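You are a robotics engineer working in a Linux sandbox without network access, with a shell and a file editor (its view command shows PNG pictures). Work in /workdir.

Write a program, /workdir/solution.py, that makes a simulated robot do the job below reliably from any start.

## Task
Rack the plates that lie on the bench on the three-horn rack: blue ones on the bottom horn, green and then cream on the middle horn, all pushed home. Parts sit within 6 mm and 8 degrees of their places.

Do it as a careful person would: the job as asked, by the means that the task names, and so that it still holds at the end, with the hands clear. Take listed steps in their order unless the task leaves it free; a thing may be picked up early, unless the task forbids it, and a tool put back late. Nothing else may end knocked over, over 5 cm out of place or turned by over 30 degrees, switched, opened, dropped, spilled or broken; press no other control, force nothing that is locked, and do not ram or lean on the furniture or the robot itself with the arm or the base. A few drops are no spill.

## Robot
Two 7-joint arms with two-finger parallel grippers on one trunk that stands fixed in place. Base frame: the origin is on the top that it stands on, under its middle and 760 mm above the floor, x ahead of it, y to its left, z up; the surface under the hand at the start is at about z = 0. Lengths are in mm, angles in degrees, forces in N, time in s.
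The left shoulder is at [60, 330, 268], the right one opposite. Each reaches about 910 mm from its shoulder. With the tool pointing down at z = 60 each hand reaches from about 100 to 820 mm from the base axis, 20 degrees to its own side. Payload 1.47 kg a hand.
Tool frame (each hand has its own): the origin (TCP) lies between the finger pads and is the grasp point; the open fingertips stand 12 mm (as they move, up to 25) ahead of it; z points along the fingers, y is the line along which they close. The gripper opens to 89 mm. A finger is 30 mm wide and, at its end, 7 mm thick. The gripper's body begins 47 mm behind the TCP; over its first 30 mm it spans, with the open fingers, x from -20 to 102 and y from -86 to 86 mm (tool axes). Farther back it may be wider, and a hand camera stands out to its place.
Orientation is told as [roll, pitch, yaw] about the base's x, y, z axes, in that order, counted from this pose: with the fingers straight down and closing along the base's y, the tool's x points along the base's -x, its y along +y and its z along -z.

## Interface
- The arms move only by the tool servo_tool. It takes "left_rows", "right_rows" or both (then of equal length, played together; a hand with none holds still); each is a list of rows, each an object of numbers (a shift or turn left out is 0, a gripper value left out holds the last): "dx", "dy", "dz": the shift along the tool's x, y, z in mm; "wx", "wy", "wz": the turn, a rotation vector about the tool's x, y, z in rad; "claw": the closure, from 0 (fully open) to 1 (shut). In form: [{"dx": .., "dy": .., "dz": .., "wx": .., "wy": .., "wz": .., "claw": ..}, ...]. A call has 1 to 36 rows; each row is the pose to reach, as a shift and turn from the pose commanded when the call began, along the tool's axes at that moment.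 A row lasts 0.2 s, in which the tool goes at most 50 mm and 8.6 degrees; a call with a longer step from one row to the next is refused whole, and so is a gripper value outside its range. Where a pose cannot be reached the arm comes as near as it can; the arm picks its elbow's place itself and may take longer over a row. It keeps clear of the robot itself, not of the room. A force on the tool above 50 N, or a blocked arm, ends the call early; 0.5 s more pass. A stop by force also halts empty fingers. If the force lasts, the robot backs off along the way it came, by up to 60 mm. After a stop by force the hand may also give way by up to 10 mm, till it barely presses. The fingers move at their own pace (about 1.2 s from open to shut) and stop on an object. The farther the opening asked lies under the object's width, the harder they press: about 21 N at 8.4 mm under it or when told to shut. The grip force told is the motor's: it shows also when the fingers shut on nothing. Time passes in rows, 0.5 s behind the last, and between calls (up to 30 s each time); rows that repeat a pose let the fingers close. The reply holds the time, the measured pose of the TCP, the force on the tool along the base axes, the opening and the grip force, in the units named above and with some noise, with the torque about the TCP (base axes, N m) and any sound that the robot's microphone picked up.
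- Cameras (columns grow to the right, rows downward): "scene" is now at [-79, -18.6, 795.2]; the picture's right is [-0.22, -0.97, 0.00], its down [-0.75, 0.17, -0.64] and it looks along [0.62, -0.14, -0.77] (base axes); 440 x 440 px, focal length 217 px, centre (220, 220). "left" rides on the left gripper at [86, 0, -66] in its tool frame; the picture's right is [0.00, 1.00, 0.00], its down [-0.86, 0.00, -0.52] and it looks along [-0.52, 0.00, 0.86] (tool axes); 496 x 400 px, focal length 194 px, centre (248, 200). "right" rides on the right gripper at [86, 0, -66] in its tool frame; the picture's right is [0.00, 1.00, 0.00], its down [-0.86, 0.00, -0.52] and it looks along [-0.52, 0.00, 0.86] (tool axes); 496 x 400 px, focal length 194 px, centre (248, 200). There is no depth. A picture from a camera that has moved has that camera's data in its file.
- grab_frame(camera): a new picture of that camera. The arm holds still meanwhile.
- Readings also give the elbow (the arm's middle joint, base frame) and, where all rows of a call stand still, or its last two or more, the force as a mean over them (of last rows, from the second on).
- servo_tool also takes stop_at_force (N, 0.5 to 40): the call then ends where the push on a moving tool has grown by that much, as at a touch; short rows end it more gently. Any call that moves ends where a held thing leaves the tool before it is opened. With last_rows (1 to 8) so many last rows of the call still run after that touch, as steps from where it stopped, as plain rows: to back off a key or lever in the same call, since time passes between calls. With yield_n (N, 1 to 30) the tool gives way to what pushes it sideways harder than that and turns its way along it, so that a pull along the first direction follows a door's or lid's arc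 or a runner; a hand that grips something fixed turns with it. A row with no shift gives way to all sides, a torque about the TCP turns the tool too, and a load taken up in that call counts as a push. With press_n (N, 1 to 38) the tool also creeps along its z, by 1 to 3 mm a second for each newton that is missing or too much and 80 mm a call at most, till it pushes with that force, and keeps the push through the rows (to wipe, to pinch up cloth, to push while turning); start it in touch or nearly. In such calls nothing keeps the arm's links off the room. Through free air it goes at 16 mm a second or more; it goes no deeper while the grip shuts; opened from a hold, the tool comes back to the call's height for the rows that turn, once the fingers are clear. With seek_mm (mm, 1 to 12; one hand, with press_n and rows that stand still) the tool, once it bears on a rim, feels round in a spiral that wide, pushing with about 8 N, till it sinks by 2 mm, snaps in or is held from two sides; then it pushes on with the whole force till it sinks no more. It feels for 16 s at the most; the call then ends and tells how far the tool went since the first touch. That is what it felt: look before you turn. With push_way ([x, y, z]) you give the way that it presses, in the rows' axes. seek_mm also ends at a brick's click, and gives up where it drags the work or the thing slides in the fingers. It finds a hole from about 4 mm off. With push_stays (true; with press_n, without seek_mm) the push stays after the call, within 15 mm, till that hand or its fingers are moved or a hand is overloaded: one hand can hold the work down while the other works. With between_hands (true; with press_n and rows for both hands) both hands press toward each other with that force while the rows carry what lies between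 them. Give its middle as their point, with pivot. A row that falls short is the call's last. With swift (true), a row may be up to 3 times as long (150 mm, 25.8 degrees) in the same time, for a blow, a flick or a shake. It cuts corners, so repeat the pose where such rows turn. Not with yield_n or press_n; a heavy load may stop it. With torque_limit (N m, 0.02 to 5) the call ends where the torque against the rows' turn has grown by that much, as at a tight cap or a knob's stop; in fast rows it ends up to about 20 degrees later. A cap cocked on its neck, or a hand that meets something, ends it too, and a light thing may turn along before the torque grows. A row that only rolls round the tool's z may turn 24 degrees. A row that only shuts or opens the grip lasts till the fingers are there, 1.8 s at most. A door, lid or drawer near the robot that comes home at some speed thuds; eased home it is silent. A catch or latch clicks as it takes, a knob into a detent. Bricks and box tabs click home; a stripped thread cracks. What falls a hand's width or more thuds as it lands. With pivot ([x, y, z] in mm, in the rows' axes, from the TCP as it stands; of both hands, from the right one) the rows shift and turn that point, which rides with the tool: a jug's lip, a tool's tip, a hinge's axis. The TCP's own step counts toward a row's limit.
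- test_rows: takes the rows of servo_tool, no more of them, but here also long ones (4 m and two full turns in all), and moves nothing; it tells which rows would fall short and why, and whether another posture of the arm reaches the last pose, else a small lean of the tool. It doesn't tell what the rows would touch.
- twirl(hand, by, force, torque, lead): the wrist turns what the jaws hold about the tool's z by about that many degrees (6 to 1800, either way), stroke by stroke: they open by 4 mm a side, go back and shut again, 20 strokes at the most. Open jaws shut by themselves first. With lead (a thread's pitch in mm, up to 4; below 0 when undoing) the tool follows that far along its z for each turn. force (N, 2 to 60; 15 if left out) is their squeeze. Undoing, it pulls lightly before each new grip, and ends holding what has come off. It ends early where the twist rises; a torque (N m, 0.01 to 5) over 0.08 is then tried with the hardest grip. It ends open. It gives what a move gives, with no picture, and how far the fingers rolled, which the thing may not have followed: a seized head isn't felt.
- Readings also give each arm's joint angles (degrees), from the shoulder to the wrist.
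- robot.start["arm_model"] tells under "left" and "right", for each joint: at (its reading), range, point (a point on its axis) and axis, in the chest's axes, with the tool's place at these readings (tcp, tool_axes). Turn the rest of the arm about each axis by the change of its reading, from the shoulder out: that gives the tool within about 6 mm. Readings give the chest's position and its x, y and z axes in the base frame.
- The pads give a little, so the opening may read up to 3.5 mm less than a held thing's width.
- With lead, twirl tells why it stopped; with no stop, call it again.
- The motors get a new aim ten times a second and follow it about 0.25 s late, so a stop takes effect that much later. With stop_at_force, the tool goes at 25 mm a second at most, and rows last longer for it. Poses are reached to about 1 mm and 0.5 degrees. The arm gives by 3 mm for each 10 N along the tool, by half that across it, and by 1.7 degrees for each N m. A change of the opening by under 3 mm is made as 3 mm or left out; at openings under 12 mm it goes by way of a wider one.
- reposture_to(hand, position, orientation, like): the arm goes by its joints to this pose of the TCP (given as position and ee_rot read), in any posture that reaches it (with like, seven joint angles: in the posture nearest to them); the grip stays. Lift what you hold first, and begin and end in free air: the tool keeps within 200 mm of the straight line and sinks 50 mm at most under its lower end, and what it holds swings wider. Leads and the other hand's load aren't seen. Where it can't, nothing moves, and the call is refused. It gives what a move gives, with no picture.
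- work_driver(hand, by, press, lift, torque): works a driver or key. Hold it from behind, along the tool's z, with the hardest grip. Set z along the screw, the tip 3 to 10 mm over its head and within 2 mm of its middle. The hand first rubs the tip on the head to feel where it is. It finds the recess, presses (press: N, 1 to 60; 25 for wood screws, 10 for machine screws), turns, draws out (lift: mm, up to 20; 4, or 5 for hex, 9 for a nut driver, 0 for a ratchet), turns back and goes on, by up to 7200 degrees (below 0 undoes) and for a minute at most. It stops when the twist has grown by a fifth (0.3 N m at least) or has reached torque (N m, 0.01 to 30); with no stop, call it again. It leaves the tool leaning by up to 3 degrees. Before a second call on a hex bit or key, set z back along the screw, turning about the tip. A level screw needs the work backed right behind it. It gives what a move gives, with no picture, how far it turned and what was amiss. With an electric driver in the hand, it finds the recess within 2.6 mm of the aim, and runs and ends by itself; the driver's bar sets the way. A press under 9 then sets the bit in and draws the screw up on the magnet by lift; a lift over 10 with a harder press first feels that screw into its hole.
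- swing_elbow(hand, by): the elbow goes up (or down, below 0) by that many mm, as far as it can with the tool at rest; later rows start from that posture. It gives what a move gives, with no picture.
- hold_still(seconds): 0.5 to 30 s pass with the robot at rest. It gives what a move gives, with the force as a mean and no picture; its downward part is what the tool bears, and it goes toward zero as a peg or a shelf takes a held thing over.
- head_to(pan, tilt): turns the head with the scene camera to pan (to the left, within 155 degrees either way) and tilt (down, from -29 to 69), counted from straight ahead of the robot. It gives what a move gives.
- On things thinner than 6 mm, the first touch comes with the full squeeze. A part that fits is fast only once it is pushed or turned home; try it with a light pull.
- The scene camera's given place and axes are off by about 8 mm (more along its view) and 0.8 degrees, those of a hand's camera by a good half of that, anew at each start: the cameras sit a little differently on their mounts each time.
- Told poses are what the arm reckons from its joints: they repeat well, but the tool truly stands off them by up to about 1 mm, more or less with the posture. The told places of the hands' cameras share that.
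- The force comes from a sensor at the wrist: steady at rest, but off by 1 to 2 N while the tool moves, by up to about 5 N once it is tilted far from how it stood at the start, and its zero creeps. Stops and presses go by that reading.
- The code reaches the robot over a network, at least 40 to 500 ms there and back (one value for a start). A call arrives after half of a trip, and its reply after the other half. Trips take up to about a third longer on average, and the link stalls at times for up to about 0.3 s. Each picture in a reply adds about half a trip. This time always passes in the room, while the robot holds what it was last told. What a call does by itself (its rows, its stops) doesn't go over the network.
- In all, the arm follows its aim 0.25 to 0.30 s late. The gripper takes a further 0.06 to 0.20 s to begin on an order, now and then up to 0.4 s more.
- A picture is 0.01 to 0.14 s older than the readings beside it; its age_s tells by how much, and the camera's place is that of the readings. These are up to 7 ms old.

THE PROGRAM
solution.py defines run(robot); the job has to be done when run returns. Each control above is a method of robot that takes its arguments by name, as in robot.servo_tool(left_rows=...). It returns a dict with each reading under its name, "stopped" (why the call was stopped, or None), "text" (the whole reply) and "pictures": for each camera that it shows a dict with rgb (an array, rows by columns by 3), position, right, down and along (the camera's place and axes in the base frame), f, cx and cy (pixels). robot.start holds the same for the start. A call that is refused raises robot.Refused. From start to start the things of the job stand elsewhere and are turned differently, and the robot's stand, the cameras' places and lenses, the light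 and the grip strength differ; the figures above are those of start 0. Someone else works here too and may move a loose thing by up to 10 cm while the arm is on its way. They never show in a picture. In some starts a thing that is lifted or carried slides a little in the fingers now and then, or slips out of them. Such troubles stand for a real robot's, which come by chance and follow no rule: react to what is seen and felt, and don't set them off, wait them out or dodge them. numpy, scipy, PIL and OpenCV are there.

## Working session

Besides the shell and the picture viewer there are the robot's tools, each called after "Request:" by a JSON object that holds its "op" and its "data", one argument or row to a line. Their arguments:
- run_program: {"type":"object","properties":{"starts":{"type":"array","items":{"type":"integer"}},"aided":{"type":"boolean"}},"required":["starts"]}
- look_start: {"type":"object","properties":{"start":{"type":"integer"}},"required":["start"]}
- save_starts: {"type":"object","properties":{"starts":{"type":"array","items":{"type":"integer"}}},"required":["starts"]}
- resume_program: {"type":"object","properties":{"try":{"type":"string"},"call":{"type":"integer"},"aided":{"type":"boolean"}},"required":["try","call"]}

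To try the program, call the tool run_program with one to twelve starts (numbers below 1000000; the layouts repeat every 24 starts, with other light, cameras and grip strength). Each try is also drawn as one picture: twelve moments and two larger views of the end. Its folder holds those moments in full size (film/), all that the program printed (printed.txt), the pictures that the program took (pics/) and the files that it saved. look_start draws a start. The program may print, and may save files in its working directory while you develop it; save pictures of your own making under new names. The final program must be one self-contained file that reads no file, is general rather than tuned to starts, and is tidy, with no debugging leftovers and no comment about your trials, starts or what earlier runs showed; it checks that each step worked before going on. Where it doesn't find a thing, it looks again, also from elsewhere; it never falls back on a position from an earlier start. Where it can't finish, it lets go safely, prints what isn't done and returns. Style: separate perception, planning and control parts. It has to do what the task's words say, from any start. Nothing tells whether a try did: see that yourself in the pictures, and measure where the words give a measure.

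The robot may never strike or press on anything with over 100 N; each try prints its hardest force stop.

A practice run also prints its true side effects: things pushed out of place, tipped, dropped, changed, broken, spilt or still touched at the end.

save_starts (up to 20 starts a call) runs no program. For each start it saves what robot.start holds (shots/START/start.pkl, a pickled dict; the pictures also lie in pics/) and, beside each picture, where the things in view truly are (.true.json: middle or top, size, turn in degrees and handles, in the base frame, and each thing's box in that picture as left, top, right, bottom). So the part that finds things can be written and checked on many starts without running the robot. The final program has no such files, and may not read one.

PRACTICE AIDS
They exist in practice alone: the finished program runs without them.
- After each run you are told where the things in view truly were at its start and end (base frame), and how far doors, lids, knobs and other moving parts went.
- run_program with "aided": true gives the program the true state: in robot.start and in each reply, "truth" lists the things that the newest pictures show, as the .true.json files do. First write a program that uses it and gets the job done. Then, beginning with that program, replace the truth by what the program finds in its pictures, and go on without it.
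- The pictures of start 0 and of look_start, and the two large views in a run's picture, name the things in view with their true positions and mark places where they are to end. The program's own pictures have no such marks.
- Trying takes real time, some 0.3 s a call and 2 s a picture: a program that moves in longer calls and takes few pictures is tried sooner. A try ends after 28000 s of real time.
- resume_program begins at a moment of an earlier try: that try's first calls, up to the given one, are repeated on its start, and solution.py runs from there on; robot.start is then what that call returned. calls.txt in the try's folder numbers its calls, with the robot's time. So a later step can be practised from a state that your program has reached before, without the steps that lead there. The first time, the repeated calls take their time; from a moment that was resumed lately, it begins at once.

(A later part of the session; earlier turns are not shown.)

```bash
cd /workdir && ls && wc -l src/* && cat build.sh buildx.sh && cat src/a_base.py src/b_sight.py
```

```text
build.sh
buildx.sh
carve.py
colstat.py
dev.py
e1.py
e2.py
e3.py
e4.py
e5.py
geo.py
kin.py
lib0.py
mont.py
pics
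runs
shots
solution.py
src
start0
t1.py
t2.py
t3.py
t4.py
t5.py
t6.py
t7.py
  166 src/a_base.py
  166 src/b_sight.py
  270 src/c_plan.py
  168 src/c_ways.py
  125 src/d_body.py
   31 src/dbg.py
  191 src/e_job.py
   12 src/expgeo.py
    1 src/model0.py
   33 src/x_aided.py
   20 src/x_carve.py
   10 src/x_exp.py
 1193 total
cd /workdir; cat src/a_base.py src/b_sight.py src/c_plan.py src/c_ways.py src/d_body.py src/e_job.py src/dbg.py src/$1.py > solution.py
cd /workdir; cat src/a_base.py src/b_sight.py src/c_plan.py src/c_ways.py src/d_body.py src/e_job.py src/dbg.py src/$1.py > solution.py
cat >> solution.py <<'F'
_run=run
def run(robot):
    if 'arm_model' not in robot.start: robot.start['arm_model']=MODEL0
    _run(robot)
F
cat src/model0.py >> solution.py
"""Rack the weight plates: blue on the bottom horn, green and then cream on the middle horn.

A plate that lies flat is lifted with one finger in its hole and one on its rim. The left hand
stands it upright, the right hand takes it over by its faces, threads it on the horn and pushes
it home with a finger on either side of the horn. Lengths are in mm, forces in N.
"""
from dataclasses import dataclass

import cv2
import numpy as np
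from scipy.ndimage import gaussian_filter1d, map_coordinates
from scipy.optimize import least_squares
from scipy.spatial.transform import Rotation

# ======================================================================================
# The parts and small geometry helpers
# ======================================================================================


@dataclass(frozen=True)
class Kind:
    """One size of plate."""
    name: str
    radius: float
    thickness: float
    horn: str
    pinch: float        # how far from its middle the faces are pinched
    reach: float        # how far from its shoulder an arm can lift it
    tint: tuple         # weights of red, green and blue that set it off from the bench


BLUE = Kind("blue", 95.0, 19.0, "bottom", 74.0, 585.0, (-0.9, 0.0, 1.0))
GREEN = Kind("green", 80.0, 15.0, "middle", 60.0, 700.0, (-0.45, 1.0, -0.45))
CREAM = Kind("cream", 67.5, 12.5, "middle", 54.0, 700.0, (0.6, 0.2, -0.5))
KINDS = (BLUE, GREEN, CREAM)        # in racking order

HOLE_RADIUS = 25.5
RIM_EDGE = 3.5                      # radius of the rim's round edges
PAD_IN_HOLE = 20.9                  # from the hole's middle to a finger pad that lies against its wall
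FULL_OPENING = 89.0
CAMERA = np.array([86.0, 0.0, -66.0])      # in the tool frame

X, Y, Z = np.eye(3)
TOOL_DOWN = np.diag([-1.0, 1.0, -1.0])


def unit(v):
    v = np.asarray(v, float)
    return v / np.linalg.norm(v, axis=-1, keepdims=True)


def turn(axis, degrees):
    return Rotation.from_rotvec(unit(axis) * np.radians(degrees)).as_matrix()


def level(degrees):
    """The level unit vector with this bearing."""
    return turn(Z, degrees) @ X


def tool_axes(z, y):
    """Tool orientation with the fingers along z, closing along y."""
    z = unit(z)
    y = unit(y - z * (y @ z))
    return np.column_stack([np.cross(y, z), y, z])


def fingertip(opening):
    """How far the fingertips stand ahead of the TCP."""
    return float(np.interp(opening, [0, 20, 40, 62, 75, 89], [25.0, 25.0, 23.8, 20.6, 17.2, 12.0]))


@dataclass(frozen=True)
class Pose:
    p: np.ndarray
    R: np.ndarray

    def moved(self, shift):
        return Pose(self.p + shift, self.R)

    def back(self, distance):
        return self.moved(-distance * self.R[:, 2])

    def point(self, local):
        return self.p + self.R @ np.asarray(local, float)

    def towards(self, other, share):
        twist = Rotation.from_matrix(self.R.T @ other.R).as_rotvec()
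        return Pose(self.p + share * (other.p - self.p), self.R @ Rotation.from_rotvec(share * twist).as_matrix())

    def angle_to(self, other):
        return np.degrees(Rotation.from_matrix(self.R.T @ other.R).magnitude())


def sweep(way, step, angle):
    """The poses along a chain of poses, without its first, at most step and angle apart."""
    poses = []
    for a, b in zip(way, way[1:]):
        count = max(1, int(np.ceil(max(np.linalg.norm(b.p - a.p) / step, a.angle_to(b) / angle))))
        poses += [a.towards(b, (k + 1) / count) for k in range(count)]
    return poses


@dataclass
class Plate:
    """A plate that lies on the bench; xy is its middle, lift how much higher it seems to lie."""
    kind: Kind
    xy: np.ndarray
    lift: float = 0.0

    @property
    def centre(self):
        return np.array([*self.xy, self.kind.thickness / 2 + self.lift])

    def is_near(self, other, distance):
        return self.kind is other.kind and np.linalg.norm(self.xy - other.xy) < distance


@dataclass
class Horn:
    tip: np.ndarray
    axis: np.ndarray        # from the post to the tip
    seat: float             # how far behind the tip the next plate's back comes to rest

    RADIUS = 24.0
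    LENGTH = 160.0

    def at(self, depth):
        return self.tip - depth * self.axis

    @property
    def left(self):
        return unit(np.cross(Z, self.axis))

    @property
    def up(self):
        return np.cross(self.axis, self.left)


@dataclass
class Rack:
    """The rack's frame lies on the bench under the horn tips, with x along the horns."""
    frame: Pose
    horns: dict

    TIP_HEIGHT = {"bottom": 155.0, "middle": 394.0, "top": 610.0}
    SEAT = {"bottom": 132.0, "middle": 158.0, "top": 121.0}
    LOAD = {"bottom": (95.0, 115.0), "middle": (80.0, 40.0), "top": (88.0, 88.0)}     # radii before and behind that
    RISE = 3.0

    @classmethod
    def at(cls, x, y, yaw):
        frame = Pose(np.array([x, y, 0.0]), turn(Z, yaw))
        axis = frame.R @ turn(Y, -cls.RISE) @ X
        return cls(frame, {name: Horn(frame.point([0, 0, z]), axis, cls.SEAT[name])
                           for name, z in cls.TIP_HEIGHT.items()})


class Setback(Exception):
    """A step did not work out."""


class OutOfReach(Setback):
    """An arm has no way to do a step."""


# ======================================================================================
# Perception: plates, the rack and the cameras' mounts, from pictures
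# ======================================================================================


class View:
    """A picture and where it was taken. mount is the camera's error: a shift and a turn in its own axes."""

    def __init__(self, picture, mount, on_hand=True):
        axes = np.column_stack([picture[key] for key in ("right", "down", "along")])
        self.told = Pose(np.array(picture["position"], float), Rotation.from_matrix(axes).as_matrix())
        self.mount, self.f = mount, picture["f"]
        self.middle = np.array([picture["cx"], picture["cy"]]) - 0.5
        self.rgb = np.asarray(picture["rgb"], np.float32)
        self.size = np.array(self.rgb.shape[1::-1])
        self.free_rows = self.middle[1] + 0.09 * self.f if on_hand else self.size[1]      # fingers show below

    def eye(self, mount=None):
        mount = self.mount if mount is None else mount
        return Pose(self.told.point(mount[:3]), self.told.R @ Rotation.from_rotvec(np.radians(mount[3:])).as_matrix())

    def project(self, points, mount=None):
        eye = self.eye(mount)
        local = (points - eye.p) @ eye.R
        return self.middle + self.f * local[..., :2] / np.maximum(local[..., 2:], 1e-3)

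    def shows(self, pixels, border=1.0):
        return ((pixels >= border) & (pixels <= [self.size[0] - 1 - border, self.free_rows - 1 - border])).all(axis=-1)

    def colours(self, pixels):
        where = np.moveaxis(pixels[..., ::-1], -1, 0)
        return np.stack([map_coordinates(self.rgb[..., c], where, order=1, mode="nearest") for c in range(3)], axis=-1)


@dataclass
class Trace:
    """Points on a thing's outline and the edges found for them in a view."""
    view: View
    points: np.ndarray
    edges: np.ndarray
    outward: np.ndarray
    share: float            # of the outline

    @classmethod
    def follow(cls, view, points, normals, reach, strength, least):
        """Takes the strongest edge within reach pixels of each point; strength rates changes of colour."""
        pixels = view.project(points)
        seen = view.shows(pixels, reach / 2)
        pixels, points = pixels[seen], points[seen]
        outward = unit(view.project(points + 0.1 * normals[seen]) - pixels)
        steps = np.arange(-reach - 2, reach + 2.1, 0.5)
        colours = view.colours(pixels[:, None] + steps[:, None] * outward[:, None])
        profile = strength(2 * gaussian_filter1d(colours, 1.6, axis=1, order=1))[:, 3:-3]
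        peak = np.clip(profile.argmax(axis=1), 1, profile.shape[1] - 2)
        before, top, after = (profile[np.arange(len(peak)), peak + k] for k in (-1, 0, 1))
        found = (top > least) & (top > np.maximum(before, after))
        offset = steps[3:-3][peak] + 0.25 * (after - before) / np.maximum(2 * top - before - after, 1e-6)
        edges = pixels + offset[:, None] * outward
        return cls(view, points[found], edges[found], outward[found], found.sum() / len(seen))

    def misses(self, shift=0.0, mount=None):
        """How far the edges lie outside the outline, in pixels, with the thing shifted so."""
        return np.einsum("na,na->n", self.edges - self.view.project(self.points + shift, mount), self.outward)


def robust_fit(misses, guess, noise=0.5):
    return least_squares(misses, guess, loss="cauchy", f_scale=noise, x_scale="jac", max_nfev=40).x


def plate_outline(kind, centre, normal, eye, count=90):
    """Points and outward normals along the silhouette of a plate, whose rim has round edges."""
    first = unit(np.cross(normal, X if abs(normal[0]) < 0.9 else Y))
    angles = np.linspace(0, 2 * np.pi, count, endpoint=False)[:, None]
    radial = np.cos(angles) * first + np.sin(angles) * np.cross(normal, first)
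    points, normals = [], []
    for face in (normal, -normal):
        core = centre + (kind.radius - RIM_EDGE) * radial + (kind.thickness / 2 - RIM_EDGE) * face
        up, out = (core - eye) @ face, np.einsum("na,na->n", core - eye, radial)
        across = unit(up[:, None] * radial - out[:, None] * face) * np.sign(up)[:, None]
        keep = across @ face >= 0
        points.append((core + RIM_EDGE * across)[keep])
        normals.append(across[keep])
    return np.vstack(points), np.vstack(normals)


def likeness(kind, colours, bench):
    """From 0 to 1: how much these colours look like that kind of plate beside a bench of this colour."""
    red, green, blue = np.moveaxis(np.log((colours + 8) / (bench + 8)), -1, 0)
    leafy = green - (red + blue) / 2
    tests = {"blue": [(blue - red - 0.28) / 0.16, (0.16 - leafy) / 0.1],
             "green": [(leafy - 0.2) / 0.12],
             "cream": [(red - blue - 0.17) / 0.12, (green - 0.5) / 0.3, (0.22 - leafy) / 0.08]}[kind.name]
    return np.clip(0.5 + np.min(tests, axis=0), 0, 1)


def trace_plate(view, plate, reach):
    points, normals = plate_outline(plate.kind, plate.centre, Z, view.eye().p)
    return Trace.follow(view, points, normals, reach, lambda change: -change @ plate.kind.tint, 3.0)


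def fit_plate(view, plate, leeway):
    """The plate where its outline fits the picture, or None where it does not."""
    for reach in (10, 6, 4, 3):
        trace = trace_plate(view, plate, reach)
        if trace.share < 0.3:
            return None
        shift = robust_fit(lambda v: np.r_[trace.misses(v), np.full(20, (plate.lift + v[2]) / leeway / 4)], np.zeros(3),
                           reach / 6)
        plate = Plate(plate.kind, plate.xy + shift[:2], plate.lift + shift[2])
    return plate if trace.share * np.mean(np.abs(trace.misses(shift)) < 1.2) > 0.38 else None


def find_plates(view, leeway=2.0):
    """The plates that lie flat on the bench in this view; leeway is how far off the camera's height may be."""
    cell = 4.0
    x, y = np.meshgrid(np.arange(-100, 950, cell), np.arange(-1100, 700, cell), indexing="ij")
    pixels = view.project(np.stack([x, y, np.full_like(x, 15.0)], axis=-1))
    seen = view.shows(pixels)
    if seen.sum() < 1000:
        return []
    colours = view.colours(pixels)
    darker = colours[seen][colours[seen].sum(axis=1) < np.percentile(colours[seen].sum(axis=1), 60)]
    bench = np.median(darker, axis=0)
    radii = cell * np.hypot(*np.mgrid[-30:31, -30:31])
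    plates = []
    for kind in KINDS:
        like = likeness(kind, colours, bench) * seen

        def mean_over(inner, outer):
            kernel = ((radii >= inner) & (radii < outer)).astype(float)
            shown, alike = (cv2.filter2D(a, -1, kernel / kernel.sum(), borderType=cv2.BORDER_CONSTANT)
                            for a in (seen.astype(float), like))
            return alike / np.maximum(shown, 0.6)

        score = (mean_over(HOLE_RADIUS + 6, kind.radius - 3) - 0.8 * mean_over(kind.radius + 6, kind.radius + 20)
                 - 0.3 * mean_over(0, HOLE_RADIUS - 6))
        while score.max() > 0.35:
            at = np.unravel_index(score.argmax(), score.shape)
            score[np.hypot(x - x[at], y - y[at]) < 1.5 * kind.radius] = 0
            plates.append(fit_plate(view, Plate(kind, np.array([x[at], y[at]])), leeway))
    return [plate for plate in plates if plate]


def calibrate(views, leeway):
    """The mount of a hand's camera that makes the plates agree between its views."""
    plates, sightings = [], []
    for view in views:
        for plate in find_plates(view, leeway):
            same = [k for k, known in enumerate(plates) if known.is_near(plate, 50)]
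            if not same:
                plates.append(plate)
            sightings.append((same[0] if same else len(plates) - 1, plate, view))
    if len(sightings) - len(plates) < 5:
        raise Setback("too few plates are in view to calibrate the camera")
    kinds = [KINDS.index(plate.kind) for plate in plates]
    traces = [(k, np.r_[plates[k].xy - plate.xy, -plate.lift], trace_plate(view, plate, 3)) for k, plate, view in sightings]

    def misses(v):
        mount, swell, shifts = v[:6], v[6:9], np.c_[v[9:].reshape(-1, 2), np.zeros(len(plates))]
        return np.concatenate([trace.misses(apart + shifts[k], mount) - swell[kinds[k]] for k, apart, trace in traces]
                              + [mount / 20, swell / 5])

    guess = np.r_[views[0].mount, np.zeros(3 + 2 * len(plates))]
    return robust_fit(misses, least_squares(misses, guess, loss="soft_l1", x_scale="jac", max_nfev=10).x)[:6]
```

```bash
cd /workdir && cat src/c_plan.py src/c_ways.py
```

```text
# ======================================================================================
# Planning: arm postures and free ways
# ======================================================================================


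class Arm:
    """Kinematics of one arm and a hull of balls round it. Works on many postures at once."""

    def __init__(self, start, hand):
        model = start["arm_model"][hand]
        chest = Pose(np.array(start["chest position"]), np.array(start["chest axes"]).T)
        self.at = np.array(model["at"])
        self.low, self.high = np.array(model["range"]).T
        self.points = np.array([chest.point(p) for p in model["point"]])
        self.axes = unit(np.array(model["axis"]) @ chest.R.T)
        self.tool = Pose(chest.point(model["tcp"]), chest.R @ np.array(model["tool_axes"]).T)
        self.cross = np.array([np.cross(np.eye(3), axis) for axis in self.axes])
        self.shoulder = self.points[0]
        self.link_balls = self._link_balls(1 if hand == "left" else -1)

    def _link_balls(self, side):
        """Rows of (link, x, y, z, radius). The links bend out along the joints' axes; the arms mirror each other."""
        shoulder, elbow, wrist, flange = self.points[[1, 3, 5, 6]]
        upper, z = unit(self.points[2] - shoulder), self.tool.R[:, 2]
        fore = self.axes[4] * np.sign(self.axes[4] @ (wrist - elbow))
        bend = wrist - 268 * fore
        a2, a4, a6 = side * self.axes[[1, 3, 5]]
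        balls = [(1, shoulder - 70 * a2, 62), (1, shoulder + 110 * upper - 70 * a2, 62),
                 (1, shoulder + 120 * upper, 58), (1, shoulder + 190 * upper, 54),
                 (2, (shoulder + 230 * upper + elbow) / 2, 54), (2, elbow - 15 * a4, 58), (2, elbow + 35 * a4, 54),
                 (3, elbow + 78 * a4, 58), (3, (elbow + bend) / 2 + 80 * a4, 52), (3, bend + 75 * a4, 58),
                 (3, bend + 30 * a4, 54), (3, bend - 8 * a4, 56), (3, wrist - 215 * fore, 50),
                 (3, wrist - 165 * fore, 48), (4, wrist - 120 * fore + 15 * a6, 48),
                 (4, wrist - 65 * fore + 55 * a6, 42), (4, wrist + 48 * a6, 48), (5, wrist - 12 * a6, 50),
                 (5, flange - 100 * z, 50), (5, flange - 50 * z, 47), (5, flange, 45)]
        return np.array([[link, *centre, radius] for link, centre, radius in balls])

    @staticmethod
    def hand_balls(opening):
        """Rows of (x, y, z, radius) in the tool frame: body, camera, knuckles and, the last four, fingers."""
        side = opening / 2
        pairs = [(20, -85, 38), (side * 0.6 + 38, -58, 22), (side + 10, -28, 18),
                 (side + 3, fingertip(opening) - 13, 15)]
        return np.array([(0, 0, -120, 44), (45, 0, -78, 28), (84, 0, -66, 26)]
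                        + [(0, sign * y, z, radius) for y, z, radius in pairs for sign in (-1, 1)], float)

    def _links(self, q):
        """Each link's turn and shift from its place in the model."""
        angle = np.radians(np.atleast_2d(q) - self.at)[:, :, None, None]
        own = np.eye(3) + np.sin(angle) * self.cross + (1 - np.cos(angle)) * (self.cross @ self.cross)
        own_shift = self.points - np.einsum("njab,jb->nja", own, self.points)
        R, t = own.copy(), own_shift.copy()
        for j in range(1, 7):
            t[:, j] = t[:, j - 1] + np.einsum("nab,nb->na", R[:, j - 1], own_shift[:, j])
            R[:, j] = R[:, j - 1] @ own[:, j]
        return R, t

    def pose(self, q):
        R, t = self._links(q)
        return Pose(R[0, 6] @ self.tool.p + t[0, 6], R[0, 6] @ self.tool.R)

    def balls(self, q, hand):
        """Middles, radii and links of the arm's balls and of the given balls in the tool frame."""
        R, t = self._links(q)
        link = np.r_[self.link_balls[:, 0], np.full(len(hand), 6)].astype(int)
        centres = np.vstack([self.link_balls[:, 1:4], self.tool.p + hand[:, :3] @ self.tool.R.T])
        radii = np.r_[self.link_balls[:, 4], hand[:, 3]]
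        return np.einsum("nmab,mb->nma", R[:, link], centres) + t[:, link], radii, link

    def step(self, q, goal):
        """The least joint motion toward the goal; also the error before it and the Jacobian."""
        R, t = self._links(q)
        tcp = R[:, 6] @ self.tool.p + t[:, 6]
        axes = np.einsum("njab,jb->nja", R, self.axes)
        arms = tcp[:, None] - np.einsum("njab,jb->nja", R, self.points) - t
        J = np.concatenate([np.cross(axes, arms) / 300, axes], axis=2).transpose(0, 2, 1)
        twist = Rotation.from_matrix(goal.R @ (R[:, 6] @ self.tool.R).transpose(0, 2, 1)).as_rotvec()
        error = np.c_[(goal.p - tcp) / 300, twist]
        Jt = J.transpose(0, 2, 1)
        change = (Jt @ np.linalg.solve(J @ Jt + 1e-3 * np.eye(6), error[:, :, None]))[:, :, 0]
        change /= np.maximum(1, np.abs(change).max(axis=1, keepdims=True) / 0.35)
        return np.clip(q + np.degrees(change), self.low, self.high), np.linalg.norm(error, axis=1), J

    def postures(self, goal, seeds):
        """The different postures for this pose that the seeds lead to."""
        q = seeds
        for _ in range(40):
            q, error, _ = self.step(q, goal)
        q = q[error < 1e-3]
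        return q[np.unique(np.round(q / 7), axis=0, return_index=True)[1]]

    def follow(self, q, poses):
        """The postures through which the servo takes the arm, and how much ease each start leaves.

        Ease is the least room to a joint's limit or a singular posture, in about degrees."""
        trail, ease = [], np.full(len(q), np.inf)
        for pose in poses:
            for _ in range(3):
                q, error, J = self.step(q, pose)
            room = np.minimum(q - self.low, self.high - q).min(axis=1)
            nimble = 150 * np.linalg.svd(J, compute_uv=False)[:, -1]
            ease = np.minimum(ease, np.where(error < 4e-3, np.minimum(room, nimble), -1))
            trail.append(q)
        return np.stack(trail, axis=1), ease


class Room:
    """What the arms must keep clear of, as boxes and cylinders."""

    def __init__(self):
        self.boxes, self.cylinders = [], []
        base = Pose(np.zeros(3), np.eye(3))
        self.add_box(base, (-90, -40, 0), (45, 40, 860))                # the head's mast
        self.add_box(base, (-900, 440, 0), (900, 1200, 170))            # things on the bench, left and right
        self.add_box(base, (-900, -1200, 0), (100, -490, 220))
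        self.add_box(base, (-900, -1200, 0), (560, -800, 40))

    def add_box(self, frame, low, high):
        low, high = np.array(low, float), np.array(high, float)
        self.boxes.append((frame.point((low + high) / 2), frame.R, (high - low) / 2))

    def add_cylinder(self, a, b, radius):
        self.cylinders.append(((a + b) / 2, unit(b - a), np.linalg.norm(b - a) / 2, radius))

    def add_rack(self, rack, spare=0.0):
        """The post and its foot, the sign on its bracket and the horns with their plates."""
        for low, high in (((-248, -39, 0), (-170, 39, 775)), ((-295, -92, 0), (-125, 92, 20)),
                          ((-32, 173, 120), (-22, 267, 234)), ((-200, 208, 155), (-25, 224, 190)),
                          ((-205, 0, 155), (-185, 224, 190))):
            self.add_box(rack.frame, np.array(low) - spare, np.array(high) + spare)
        for name, horn in rack.horns.items():
            for depth, radius in ((0, Horn.RADIUS), (horn.seat, rack.LOAD[name][0]),
                                  (rack.SEAT[name], rack.LOAD[name][1])):
                self.add_cylinder(horn.at(depth - spare), horn.at(Horn.LENGTH + 15), radius + spare)

    def distance(self, points):
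        nearest = np.full(points.shape[:-1], np.inf)
        for centre, R, half in self.boxes:
            out = np.abs((points - centre) @ R) - half
            nearest = np.minimum(nearest, np.linalg.norm(np.maximum(out, 0), axis=-1) + np.minimum(out.max(-1), 0))
        for centre, axis, half, radius in self.cylinders:
            along = (points - centre) @ axis
            across = np.linalg.norm(points - centre - along[..., None] * axis, axis=-1) - radius
            along = np.abs(along) - half
            nearest = np.minimum(nearest, np.hypot(np.maximum(along, 0), np.maximum(across, 0))
                                 + np.minimum(np.maximum(along, across), 0))
        return nearest


class Planner:
    """Plans for one arm while the other stands still."""

    PLATE_TOPS = 20.0
    MARGIN = 14.0
    EASE = 14.0

    def __init__(self, arm, room, other, other_q, opening, rng, hand_margin):
        self.arm, self.room, self.rng, self.hand_margin = arm, room, rng, hand_margin
        self.hand = Arm.hand_balls(opening)
        centres, radii, _ = other.balls(other_q, Arm.hand_balls(FULL_OPENING))
        columns = [a.shoulder - Z * drop for a in (arm, other) for drop in (0, 70, 140, 210)]
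        self.fixed = np.vstack([centres[0], columns]), np.r_[radii, [60] * len(columns)]

    def _gaps(self, q):
        """For each posture, each ball's distance to the room, the other arm and the arm itself."""
        centres, radii, link = self.arm.balls(q, self.hand)
        gaps = np.minimum(self.room.distance(centres), centres[..., 2] - self.PLATE_TOPS)
        inner, fore = link <= 2, link == 3
        for chosen, others, other_radii in ((link >= 3, *self.fixed),
                                            (inner, self.fixed[0][:-8], self.fixed[1][:-8]),
                                            (link >= 5, centres[:, None, inner], radii[inner]),
                                            (link == 6, centres[:, None, fore], radii[fore] - 10)):
            apart = np.linalg.norm(centres[:, chosen, None] - others, axis=-1) - other_radii
            gaps[:, chosen] = np.minimum(gaps[:, chosen], apart.min(axis=2))
        return gaps - radii

    def clearance(self, q):
        return self._gaps(q).min(axis=1)

    def rate(self, q, way, slack=0.0):
        """For each posture, the cost of following the way from it by the servo; infinite where it can't."""
        trail, ease = self.arm.follow(q, [way[0]] + sweep(way, 35, 9))
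        gaps = self._gaps(trail.reshape(-1, 7)).reshape(*trail.shape[:2], -1).min(axis=1)
        links, hand = gaps[:, :-len(self.hand)].min(axis=1), gaps[:, -len(self.hand):-4].min(axis=1)
        twisted = np.maximum(0, np.abs(trail[..., [2, 4]]).max(axis=1) - [35, 70]) @ [0.4, 0.1]
        cost = 0.06 * np.maximum(0, 55 - links) ** 2 + np.maximum(0, 30 - hand) + 2 * np.maximum(0, 30 - ease) + twisted
        room = np.min([links - self.MARGIN, hand - self.hand_margin, ease - self.EASE], axis=0)
        return np.where(room > -slack, cost, np.inf)

    def postures_for(self, way, now, tries=80):
        """Postures at the way's first pose from which the servo can follow it: (cost, posture), best first."""
        toward = way[0].p - self.arm.shoulder
        upright = np.array([np.degrees(np.arctan2(toward[1], toward[0])), 0, 0, 90, 0, 60, 0])
        seeds = np.vstack([now, upright + self.rng.uniform(-1, 1, (tries, 7)) * [50, 40, 70, 50, 150, 70, 170]])
        q = self.arm.postures(way[0], np.clip(seeds, self.arm.low, self.arm.high))
        if len(q):
            q = q[(self.clearance(q) > self.MARGIN) & (np.abs(q[:, 2]) < 100) & (q[:, 5] > 0)]
        if not len(q):
            return []
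        cost = self.rate(q, way) + np.linalg.norm((q - now) * [1, 1, 1, 1, 0.7, 0.7, 0.4], axis=1) / 8
        return [(cost[i], q[i]) for i in np.argsort(cost) if np.isfinite(cost[i])]

    def choose(self, ways, now):
        """The handiest of these ways and the postures that lead to its start, or None."""
        options = [(cost, k, q) for k, way in enumerate(ways) for cost, q in self.postures_for(way, now)[:2]]
        for _, k, q in sorted(options, key=lambda option: option[0])[:4]:
            path = self.route(now, q)
            if path is not None:
                return ways[k], path
        return None

    def route(self, start, goal):
        """Postures from start to goal between which the joints can move straight, or None."""
        ends = np.array([start, goal])
        at_ends = self._gaps(ends) - 2

        def free(a, b):
            """No ball comes nearer to anything than it is at the ends, and farther from these it has room to spare."""
            q = np.linspace(a, b, int(np.abs(b - a).max() / 2.0) + 2)
            from_ends = np.abs(q[:, None] - ends).max(axis=2)[..., None]
            wanted = (at_ends + 0.4 * np.maximum(0, from_ends - 5)).min(axis=1)
            return bool((self._gaps(q) > np.minimum(wanted, 2 * self.MARGIN)).all())

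        if free(start, goal):
            return [start, goal]
        path = self._connect(start, goal, free)
        if path is None:
            return None
        for _ in range(3):
            path = [q for a, b in zip(path, path[1:]) for q in (a, (a + b) / 2)] + [goal]
            short, at = [start], 0
            while at < len(path) - 1:
                at = next((k for k in range(len(path) - 1, at + 1, -1) if free(path[at], path[k])), at + 1)
                short.append(path[at])
            path = short
        return path

    def _connect(self, start, goal, free):
        """Grows a tree of postures from either end until the two meet."""
        trees = [([start], [None]), ([goal], [None])]
        low = np.maximum(np.minimum(start, goal) - 70, self.arm.low + 8)
        high = np.minimum(np.maximum(start, goal) + 70, self.arm.high - 8)

        def grow(tree, target):
            nodes, parents = tree
            near = int(np.argmin(np.linalg.norm(np.array(nodes) - target, axis=1)))
            reach = np.linalg.norm(target - nodes[near])
            new = nodes[near] + (target - nodes[near]) * min(1.0, 35 / max(reach, 1e-6))
            if not free(nodes[near], new):
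                return False
            nodes.append(new)
            parents.append(near)
            return True

        def branch(tree):
            at, path = len(tree[0]) - 1, []
            while at is not None:
                path.append(tree[0][at])
                at = tree[1][at]
            return path

        for attempt in range(1500):
            mine, other = trees[attempt % 2], trees[1 - attempt % 2]
            if grow(mine, self.rng.uniform(low, high)):
                while grow(other, mine[0][-1]):
                    if np.allclose(other[0][-1], mine[0][-1]):
                        return branch(trees[0])[::-1] + branch(trees[1])[1:]
        return None


# ======================================================================================
# Planning: the tool's ways
# ======================================================================================

HANDOVER = np.array([440.0, -80.0, 220.0])      # the plate's middle; its faces look left and right
HOVER = 130.0
PUSH_OPENING = 62.0
PUSH_SLANT = {"bottom": (52, 37), "middle": (58, 58)}      # at the tip and at the post; clear of sign and horns
STANDOFF = 45.0                                 # from the horn's tip to a held plate, while that is measured


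def from_above(x, y, z, bearing, lean=0.0):
    """The tool pointing down with its camera toward the bearing, and leaning that way."""
    out = level(bearing)
    return Pose(np.array([x, y, z], float), tool_axes(-Z + np.tan(np.radians(lean)) * out, np.cross(out, Z)))


LOOKOUT = {"left": from_above(510, 230, 420, 0, 13), "right": from_above(530, -440, 420, 0, 13)}
CALIBRATION_POSES = {
    "left": [from_above(560, 130, 200, 70), from_above(560, -60, 170, -10), from_above(560, -20, 260, -90),
             from_above(470, 60, 150, -140, -15)],
    "right": [from_above(600, -280, 200, 70), from_above(600, -400, 170, -10), from_above(600, -360, 260, -90),
              from_above(560, -200, 150, -140, -15)]}


def sighting(horn, bearing, height, glance, distance=215.0):
    """A pose that shows the horn's tip, given the camera's bearing off the horn, its height angle and side-glance."""
    out = turn(Z, bearing) @ turn(horn.left, -height) @ unit(horn.axis * [1, 1, 0])
    aim = turn(Z, glance) @ -out
    R = tool_axes(aim, np.cross(Z, aim)) @ turn(Y, 14)
    return Pose(horn.at(15) + distance * out - R @ CAMERA, R)


def rack_sightings(rack):
    """Poses that show the rack: the first its yellow plates, the others the two lower horns."""
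    top, middle, bottom = (rack.horns[name] for name in ("top", "middle", "bottom"))
    return [sighting(top, 55, -15, 15, 270), sighting(middle, 85, 5, 0), sighting(middle, 60, -30, 10),
            sighting(middle, 30, 5, 25), sighting(bottom, 25, 15, 30), sighting(bottom, 55, 15, 5)]


def ring_width(kind):
    return kind.radius - PAD_IN_HOLE


def ring_opening(kind):
    return min(FULL_OPENING, ring_width(kind) + 16)


def ring_grip(plate, bearing, flip):
    """One finger in the hole, the other on the rim at this bearing, their tips just over the bench."""
    out = level(bearing)
    middle = (plate.kind.radius + PAD_IN_HOLE) / 2
    return Pose(np.array([*plate.xy, fingertip(ring_width(plate.kind)) + 1.5]) + middle * out, tool_axes(-Z, flip * out))


def over(grip):
    """Where the camera sees the whole plate before the grip."""
    return grip.back(HOVER).moved(-30 * grip.R[:, 0])


def presenting(kind, flip):
    """The ring grip once the plate stands upright at the handover, held from below."""
    flat = Plate(kind, np.zeros(2))
    grip, upright = ring_grip(flat, 90, flip), turn(X, -90)
    return Pose(HANDOVER + upright @ (grip.p - flat.centre), upright @ grip.R)


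def lifting_way(plate, bearing, flip):
    """Over the plate, grip, lift, carry it flat, stand it upright and draw back."""
    grip, upright = ring_grip(plate, bearing, flip), presenting(plate.kind, flip)
    flat = ring_grip(Plate(plate.kind, HANDOVER[:2] + [20, 40]), 90, flip).moved(80 * Z)
    return [over(grip), grip, grip.moved(70 * Z), flat, upright, upright.back(90)]


def free_bearings(plate, others, room):
    """The bearings at which the outer finger has room beside the rim."""
    bearings = []
    for bearing in np.arange(0, 360, 30):
        out = level(bearing)
        finger = [plate.centre + (plate.kind.radius + a) * out + b * np.cross(Z, out)
                  for a in (6, 22) for b in (-15, 0, 15)]
        gaps = [np.linalg.norm((finger - other.centre)[:, :2], axis=1).min() - other.kind.radius for other in others]
        if min(gaps + [room.distance(np.array(finger)).min()]) > 5:
            bearings.append(bearing)
    return bearings


def pinch(kind, centre, normal):
    """The upright plate held by its faces near its top, with the hand leaning to its left."""
    left = unit(np.cross(Z, normal))
    up = np.cross(normal, left)
    return Pose(centre + kind.pinch * turn(normal, -5) @ up, tool_axes(-left - up, normal))


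def threading_depth(horn):
    return min(32.0, horn.seat - 38)


def hanging_way(kind, horn):
    """Up to the presented plate, pinch, carry it round the sign, thread it on and draw back."""
    take, on = pinch(kind, HANDOVER, Y), pinch(kind, horn.at(threading_depth(horn)), horn.axis)
    lane = horn.at(-125) + 200 * horn.left
    lane[2] = max(lane[2], HANDOVER[2])
    return [take.back(110), take, pinch(kind, lane, horn.axis), pinch(kind, horn.at(-90), horn.axis),
            pinch(kind, horn.at(-STANDOFF), horn.axis), on, on.back(80), on.back(80).moved(70 * horn.axis)]


def pushing(kind, horn, depth):
    """The fingers astride the horn with their tips at this depth, the hand coming from its upper left."""
    across = turn(horn.axis, -np.interp(depth, [5, 105], PUSH_SLANT[kind.horn])) @ horn.up
    R = tool_axes(-across - 0.35 * horn.axis, np.cross(horn.axis, across))
    return Pose(horn.at(depth) + 10 * across - R @ [-15, 0, fingertip(PUSH_OPENING)], R)


def pushing_way(kind, horn):
    """Before the horn, astride its tip, and on to where the plate is home."""
    return [pushing(kind, horn, depth) for depth in (-45, 5, horn.seat - kind.thickness)]


def sliding_track(plate, others, room, shoulders):
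    """Points on the bench along which the plate can slide to a free place that both hands reach."""
    def grid(xs, ys):
        return np.stack(np.meshgrid(xs, ys), axis=-1).reshape(-1, 2)

    def free(points):
        """Room round the plate at these points, and whether the hand fits over them."""
        def off_room(z):
            return room.distance(np.concatenate([points, np.full_like(points[..., :1], z)], axis=-1))
        gaps = [np.linalg.norm(points - other.xy, axis=-1) - other.kind.radius for other in others]
        return (np.min(gaps + [off_room(10)], axis=0) - plate.kind.radius,
                np.min([off_room(z) for z in (110, 170, 240, 380)], axis=0))

    goals = grid(np.arange(430, 621, 30), np.arange(-190, 181, 30))
    goals = goals[(np.linalg.norm(goals[:, None] - shoulders[:, :2], axis=2) < [plate.kind.reach - 30, 665]).all(axis=1)]
    goals = goals[np.linalg.norm(goals - plate.xy, axis=1) > 40]
    bends = grid(np.arange(420, 701, 28), np.arange(-760, 241, 40))
    share = np.linspace(0, 1, 20)[:, None]

    def cost(a, b):
        gap, headroom = free(a[..., None, :] + share * (b - a)[..., None, :])
        crowding = 0.3 * np.maximum(0, 20 - gap) + 2 * np.maximum(0, -gap) + np.maximum(0, 12 - 0.1 * headroom)
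        return np.linalg.norm(b - a, axis=-1) * (1 + crowding.mean(axis=-1))

    total = (cost(plate.xy, bends)[:, None] + cost(bends[:, None], goals[None])
             + 10 * np.maximum(0, 40 - free(goals)[0]))
    bend, goal = np.unravel_index(total.argmin(), total.shape)
    return [plate.xy, bends[bend], goals[goal]]


def sliding_way(track, shoulder, rack, shy, flip):
    """Over the plate, the shut fingers down into its hole, along the track and up again.

    The wrist leans toward the shoulder where the plate is far, and by shy away from the horns."""
    def lean(xy):
        inward = shoulder - [*xy, shoulder[2]]
        far = np.clip((np.linalg.norm(inward) - 610) / 320, 0.02, 0.5)
        near_horns = np.clip((380 - np.linalg.norm(xy - rack.frame.p[:2])) / 150, 0, 1)
        return far * unit(inward) + shy * near_horns * rack.frame.R @ [0.6, 0.8, 0]

    def hook(xy):
        R = tool_axes(-lean(xy) - np.sqrt(max(0.6, 1 - lean(xy) @ lean(xy))) * Z, flip * unit(lean(track[0])))
        return Pose(np.array([*xy, 2.5 + np.abs(R[2, :2]) @ [15, 7]]) - fingertip(0) * R[:, 2], R)

    down = [hook(xy) for a, b in zip(track, track[1:]) for xy in np.linspace(a, b, 3, endpoint=False)]
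    down.append(hook(track[-1]))
    return [over(down[0]), *down, down[-1].moved(90 * Z)]
```

```bash
cd /workdir && cat src/d_body.py src/e_job.py
```

```text
# ======================================================================================
# Control: the robot's motions
# ======================================================================================

OTHER = {"left": "right", "right": "left"}


class Body:
    """The robot's controls in terms of poses, with the latest readings."""

    ROWS = 36
    HOP = 50.0              # most degrees that a joint turns in one change of posture

    def __init__(self, robot):
        self.robot, self.reading = robot, dict(robot.start)
        self.arms = {hand: Arm(robot.start, hand) for hand in OTHER}
        self.room = Room()
        self.rng = np.random.default_rng(0)

    def pose(self, hand):
        R = Rotation.from_euler("xyz", self.reading[f"{hand}_ee_rot"], degrees=True).as_matrix() @ TOOL_DOWN
        return Pose(np.array(self.reading[f"{hand}_position"]), R)

    def joints(self, hand):
        return np.array(self.reading[f"{hand}_joint angles"])

    def opening(self, hand):
        return self.reading[f"{hand}_finger_gap"]

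    def force(self, hand):
        return np.array(self.reading[f"{hand}_contact_force"])

    def torque(self, hand):
        """About the TCP, in N mm."""
        return 1000 * np.array(self.reading[f"{hand}_torque"])

    def lost_touch(self):
        """Whether the last call ended because a thing came away from the fingers."""
        return "left the tool" in (self.reading["stopped"] or "")

    def picture(self, camera):
        return self.robot.grab_frame(camera=camera)["pictures"][camera]

    def turn_head(self, pan, tilt):
        self.reading.update(self.robot.head_to(pan=pan, tilt=tilt))

    def rest(self, seconds=0.5):
        self.reading.update(self.robot.hold_still(seconds=seconds))

    def _play(self, hand, rows, **options):
        """Plays the rows; tells whether they ran to their end."""
        self.reading.update(self.robot.servo_tool(**{f"{hand}_rows": rows}, **options))
        return not self.reading["stopped"]

    def _rows(self, hand, poses):
        now = self.pose(hand)
        return [dict(zip(("dx", "dy", "dz", "wx", "wy", "wz"),
                         map(float, [*(pose.p - now.p) @ now.R, *Rotation.from_matrix(now.R.T @ pose.R).as_rotvec()])))
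                for pose in poses]

    def grip(self, hand, opening):
        """Opens or shuts the fingers to this width; 0 squeezes."""
        return self._play(hand, [{"claw": float(np.clip(1 - opening / FULL_OPENING, 0, 1))}] * 2)

    def glide(self, hand, way, speed=150.0, **options):
        """Takes the tool through these poses with a soft start and stop; tells whether it got there."""
        step = speed * 0.2
        ahead = sweep([self.pose(hand)] + list(way), step / 4, min(8.0, step / 5) / 4)
        while ahead:
            most = 4 * (self.ROWS - 6)
            count = int(np.ceil(len(ahead) / np.ceil(len(ahead) / most)))
            part, ahead = ahead[:count], ahead[count:]
            picks, at = [], 0
            while at < count:
                at += min(4, len(picks) + 1, max(1, int(np.sqrt(2 * (count - at)))), count - at)
                picks.append(part[at - 1])
            if not self._play(hand, self._rows(hand, picks), **options):
                return False
        return True

    def feel(self, hand, way, force, speed=25.0):
        """Goes slowly through these poses until the push has grown by this force; tells whether it did."""
        way = [self.pose(hand)] + list(way)
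        length = sum(np.linalg.norm(b.p - a.p) for a, b in zip(way, way[1:]))
        ahead = sweep(way, np.clip(length / (self.ROWS - len(way)), speed * 0.2, 40), 7.0)
        return not all(self._play(hand, self._rows(hand, ahead[at:at + self.ROWS]), stop_at_force=float(force))
                       for at in range(0, len(ahead), self.ROWS))

    def _hop(self, hand, q):
        pose = self.arms[hand].pose(q)
        angles = Rotation.from_matrix(pose.R @ TOOL_DOWN).as_euler("xyz", degrees=True)
        self.reading.update(self.robot.reposture_to(hand=hand, position=pose.p.tolist(),
                                                    orientation=angles.tolist(), like=q.tolist()))

    def _repose(self, hand, path):
        """Takes the arm through these postures by its joints; tells whether it kept to them."""
        for a, b in zip(path, path[1:]):
            for q in np.linspace(a, b, int(np.ceil(np.abs(b - a).max() / self.HOP)) + 1)[1:]:
                before = self.joints(hand)
                try:
                    self._hop(hand, q)
                    if self.reading["stopped"]:
                        self._hop(hand, before)
                        raise Setback(f"something blocks the {hand} arm")
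                except self.robot.Refused:
                    return False
                planned, reached = self.arms[hand].balls(np.array([q, self.joints(hand)]), Arm.hand_balls(0))[0]
                if np.linalg.norm(planned - reached, axis=1).max() > 25:
                    return False
        return True

    def approach(self, hand, ways, hand_margin=10.0):
        """Brings the empty hand to the start of the handiest of these ways, in a posture that can follow it."""
        for _ in range(5):
            planner = Planner(self.arms[hand], self.room, self.arms[OTHER[hand]], self.joints(OTHER[hand]),
                              self.opening(hand), self.rng, hand_margin)
            choice = planner.choose(ways, self.joints(hand))
            if choice is None:
                raise OutOfReach(f"the {hand} arm has no free way")
            way, path = choice
            if self._repose(hand, path) and np.isfinite(planner.rate(self.joints(hand)[None], way, slack=7)[0]):
                return way
        raise Setback(f"the {hand} arm did not come to its posture")


# ======================================================================================
# Control: the job
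# ======================================================================================


class Job:
    """Racks the plates one by one, and keeps what is known about the scene."""

    def __init__(self, robot):
        self.body = Body(robot)
        self.mounts = {camera: np.zeros(6) for camera in ("left", "right", "scene")}
        self.rack = None
        self.plates = []
        self.racked = {kind: 0 for kind in KINDS}

    # ---- looking

    def view(self, camera):
        return View(self.body.picture(camera), self.mounts[camera], on_hand=camera != "scene")

    def set_rack(self, rack, spare=0.0):
        self.rack, self.body.room = rack, Room()
        self.body.room.add_rack(rack, spare)

    def park(self, hand):
        now = self.body.pose(hand)
        if np.linalg.norm(now.p - LOOKOUT[hand].p) > 10 or now.angle_to(LOOKOUT[hand]) > 5:
            self.body.approach(hand, [[LOOKOUT[hand]]])

    def views_from(self, hand, poses):
        views = []
        for pose in poses:
            self.body.approach(hand, [[pose]])
            self.body.rest()
            views.append(self.view(hand))
        return views

    def prepare(self):
        self.find_rack()
        for hand in OTHER:
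            self.park(hand)
        for hand in OTHER:
            views = self.views_from(hand, CALIBRATION_POSES[hand] + [LOOKOUT[hand]])
            for leeway in (25.0, 3.0):
                self.mounts[hand][:] = calibrate(views, leeway)
        self.measure_rack()

    def survey(self):
        for hand in OTHER:
            self.park(hand)
        self.plates = []
        for hand in OTHER:
            self.plates += [plate for plate in find_plates(self.view(hand))
                            if not any(plate.is_near(known, 40) for known in self.plates)]

    def offset_of(self, plate, hand):
        """Looks from close by how far the plate lies from where it was thought to be."""
        same = [seen for seen in find_plates(self.view(hand)) if seen.is_near(plate, 20)]
        if not same:
            raise Setback(f"the {plate.kind.name} plate is not where it was")
        return same[0].centre - plate.centre

    # ---- the steps for one plate

    def check_grip(self, hand, width, what):
        if not -4.5 < self.body.opening(hand) - width < 3.0:
            raise Setback(f"the {hand} hand does not hold the plate {what}")

    def carry(self, hand, way, speed, width):
        arrived = self.body.glide(hand, way, speed)
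        self.check_grip(hand, width, "any more")
        if not arrived:
            raise Setback(f"the {hand} hand was stopped on its way")

    def slide_nearer(self, plate, others):
        """Slides the plate by its hole to where the left hand can lift it."""
        body, arms = self.body, self.body.arms
        hand = min(OTHER, key=lambda name: np.linalg.norm(arms[name].shoulder[:2] - plate.xy))
        track = sliding_track(plate, others, body.room, np.array([arm.shoulder for arm in arms.values()]))
        body.grip(hand, 0)
        way = body.approach(hand, [sliding_way(track, arms[hand].shoulder, self.rack, shy, flip)
                                   for shy in (0, 0.25, 0.45) for flip in (1, -1)])
        hook = way[1].moved(self.offset_of(plate, hand))
        body.glide(hand, [hook.moved(32 * Z)])
        if body.feel(hand, [hook], 5, 15):
            raise Setback("the fingers missed the hole")
        body.feel(hand, way[2:-1], 38)
        body.glide(hand, [body.pose(hand).moved(90 * Z)], 100)
        body.grip(hand, FULL_OPENING)

    def present(self, plate, others):
        """The left hand lifts the plate and stands it upright; returns its way back."""
        body, kind, shoulder = self.body, plate.kind, self.body.arms["left"].shoulder
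        ways = [lifting_way(plate, bearing, flip)
                for bearing in free_bearings(plate, others, body.room) for flip in (1, -1)]
        ways = [way for way in ways if np.linalg.norm((way[1].p - shoulder)[:2]) < 690]
        if np.linalg.norm(plate.xy - shoulder[:2]) > kind.reach:
            raise OutOfReach("the plate is too far to be lifted")
        _, grip, lifted, flat, upright, away = body.approach("left", ways)
        body.grip("left", ring_opening(kind))
        offset = self.offset_of(plate, "left")
        body.glide("left", [grip.moved(offset + 32 * Z)])
        if body.feel("left", [grip.moved(offset)], 5, 15):
            raise Setback("a finger came down on something")
        body.grip("left", 0)
        self.check_grip("left", ring_width(kind), "by its ring")
        self.carry("left", [lifted.moved(offset)], 80, ring_width(kind))
        self.carry("left", [flat], 150, ring_width(kind))
        self.carry("left", [upright], 120, ring_width(kind))
        return away

    def take_over(self, kind, way, away):
        """The right hand pinches the presented plate and the left lets go."""
        body = self.body
        body.grip("right", 50)
        body.approach("right", [way], hand_margin=-10)
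        self.check_grip("left", ring_width(kind), "any more")
        body.glide("right", [way[1].back(80)])
        if body.feel("right", [way[1]], 6):
            raise Setback("the right hand met the plate")
        body.grip("right", 0)
        self.check_grip("right", kind.thickness, "by its faces")
        body.grip("left", ring_opening(kind) + 4)
        body.glide("left", [away], 70)

    def thread(self, kind, horn):
        """Threads the pinched plate on the horn."""
        body = self.body
        R = pinch(kind, horn.tip, horn.axis).R
        for attempt in range(4):
            held = self.plate_in_hand(kind)
            body.glide("right", [Pose(horn.at(-kind.thickness / 2 - 12) - R @ held, R)], 50)
            held = self.plate_in_hand(kind)
            body.glide("right", [Pose(horn.at(-kind.thickness / 2 - 6) - R @ held, R)], 30)
            if not body.feel("right", [Pose(horn.at(threading_depth(horn)) - R @ held, R)], 8, 12):
                return
            self.check_grip("right", kind.thickness, "any more")
            body.glide("right", [Pose(horn.at(-STANDOFF) - R @ held, R)], 50)
        raise Setback("the plate does not go on the horn")

    def push_home(self, kind, horn):
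        body = self.body
        body.grip("right", PUSH_OPENING)
        body.room.add_cylinder(horn.at(15), horn.at(horn.seat), kind.radius)
        before, astride, home = body.approach("right", [pushing_way(kind, horn)], hand_margin=-np.inf)
        body.glide("right", [before])
        body.feel("right", [astride], 10)
        for _ in range(6):
            if body.glide("right", [home.moved(10 * horn.axis)], 40) or not body.lost_touch():
                break
        shorts = [np.inf]
        for _ in range(6):
            body.feel("right", [home.moved(-14 * horn.axis)], 26, 8)
            shorts.append((body.pose("right").p - home.p) @ horn.axis)
            if abs(shorts[-2] - shorts[-1]) < 1.0:
                break
        short = shorts
        self.note_push(kind, horn, short)
        body.glide("right", [astride, before], 120)
        horn.seat -= kind.thickness

    def rack_plate(self, plate):
        body, kind, horn = self.body, plate.kind, self.rack.horns[plate.kind.horn]
        others = [other for other in self.plates if other is not plate]
        try:
            away = self.present(plate, others)
        except OutOfReach:
            self.slide_nearer(plate, others)
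            return
        way = hanging_way(kind, horn)
        self.take_over(kind, way, away)
        self.carry("right", way[2:5], 130, kind.thickness)
        self.thread(kind, horn)
        body.grip("right", kind.thickness + 16)
        free = body.pose("right").back(80)
        body.glide("right", [free, free.moved(70 * horn.axis)], 100)
        self.push_home(kind, horn)
        self.racked[kind] += 1
        self.set_rack(self.rack)

    def work(self):
        self.prepare()
        shoulder = self.body.arms["left"].shoulder
        while True:
            self.survey()
            if not self.plates:
                return
            self.rack_plate(min(self.plates, key=lambda plate: (KINDS.index(plate.kind),
                                                                np.linalg.norm(plate.xy - shoulder[:2]))))
```

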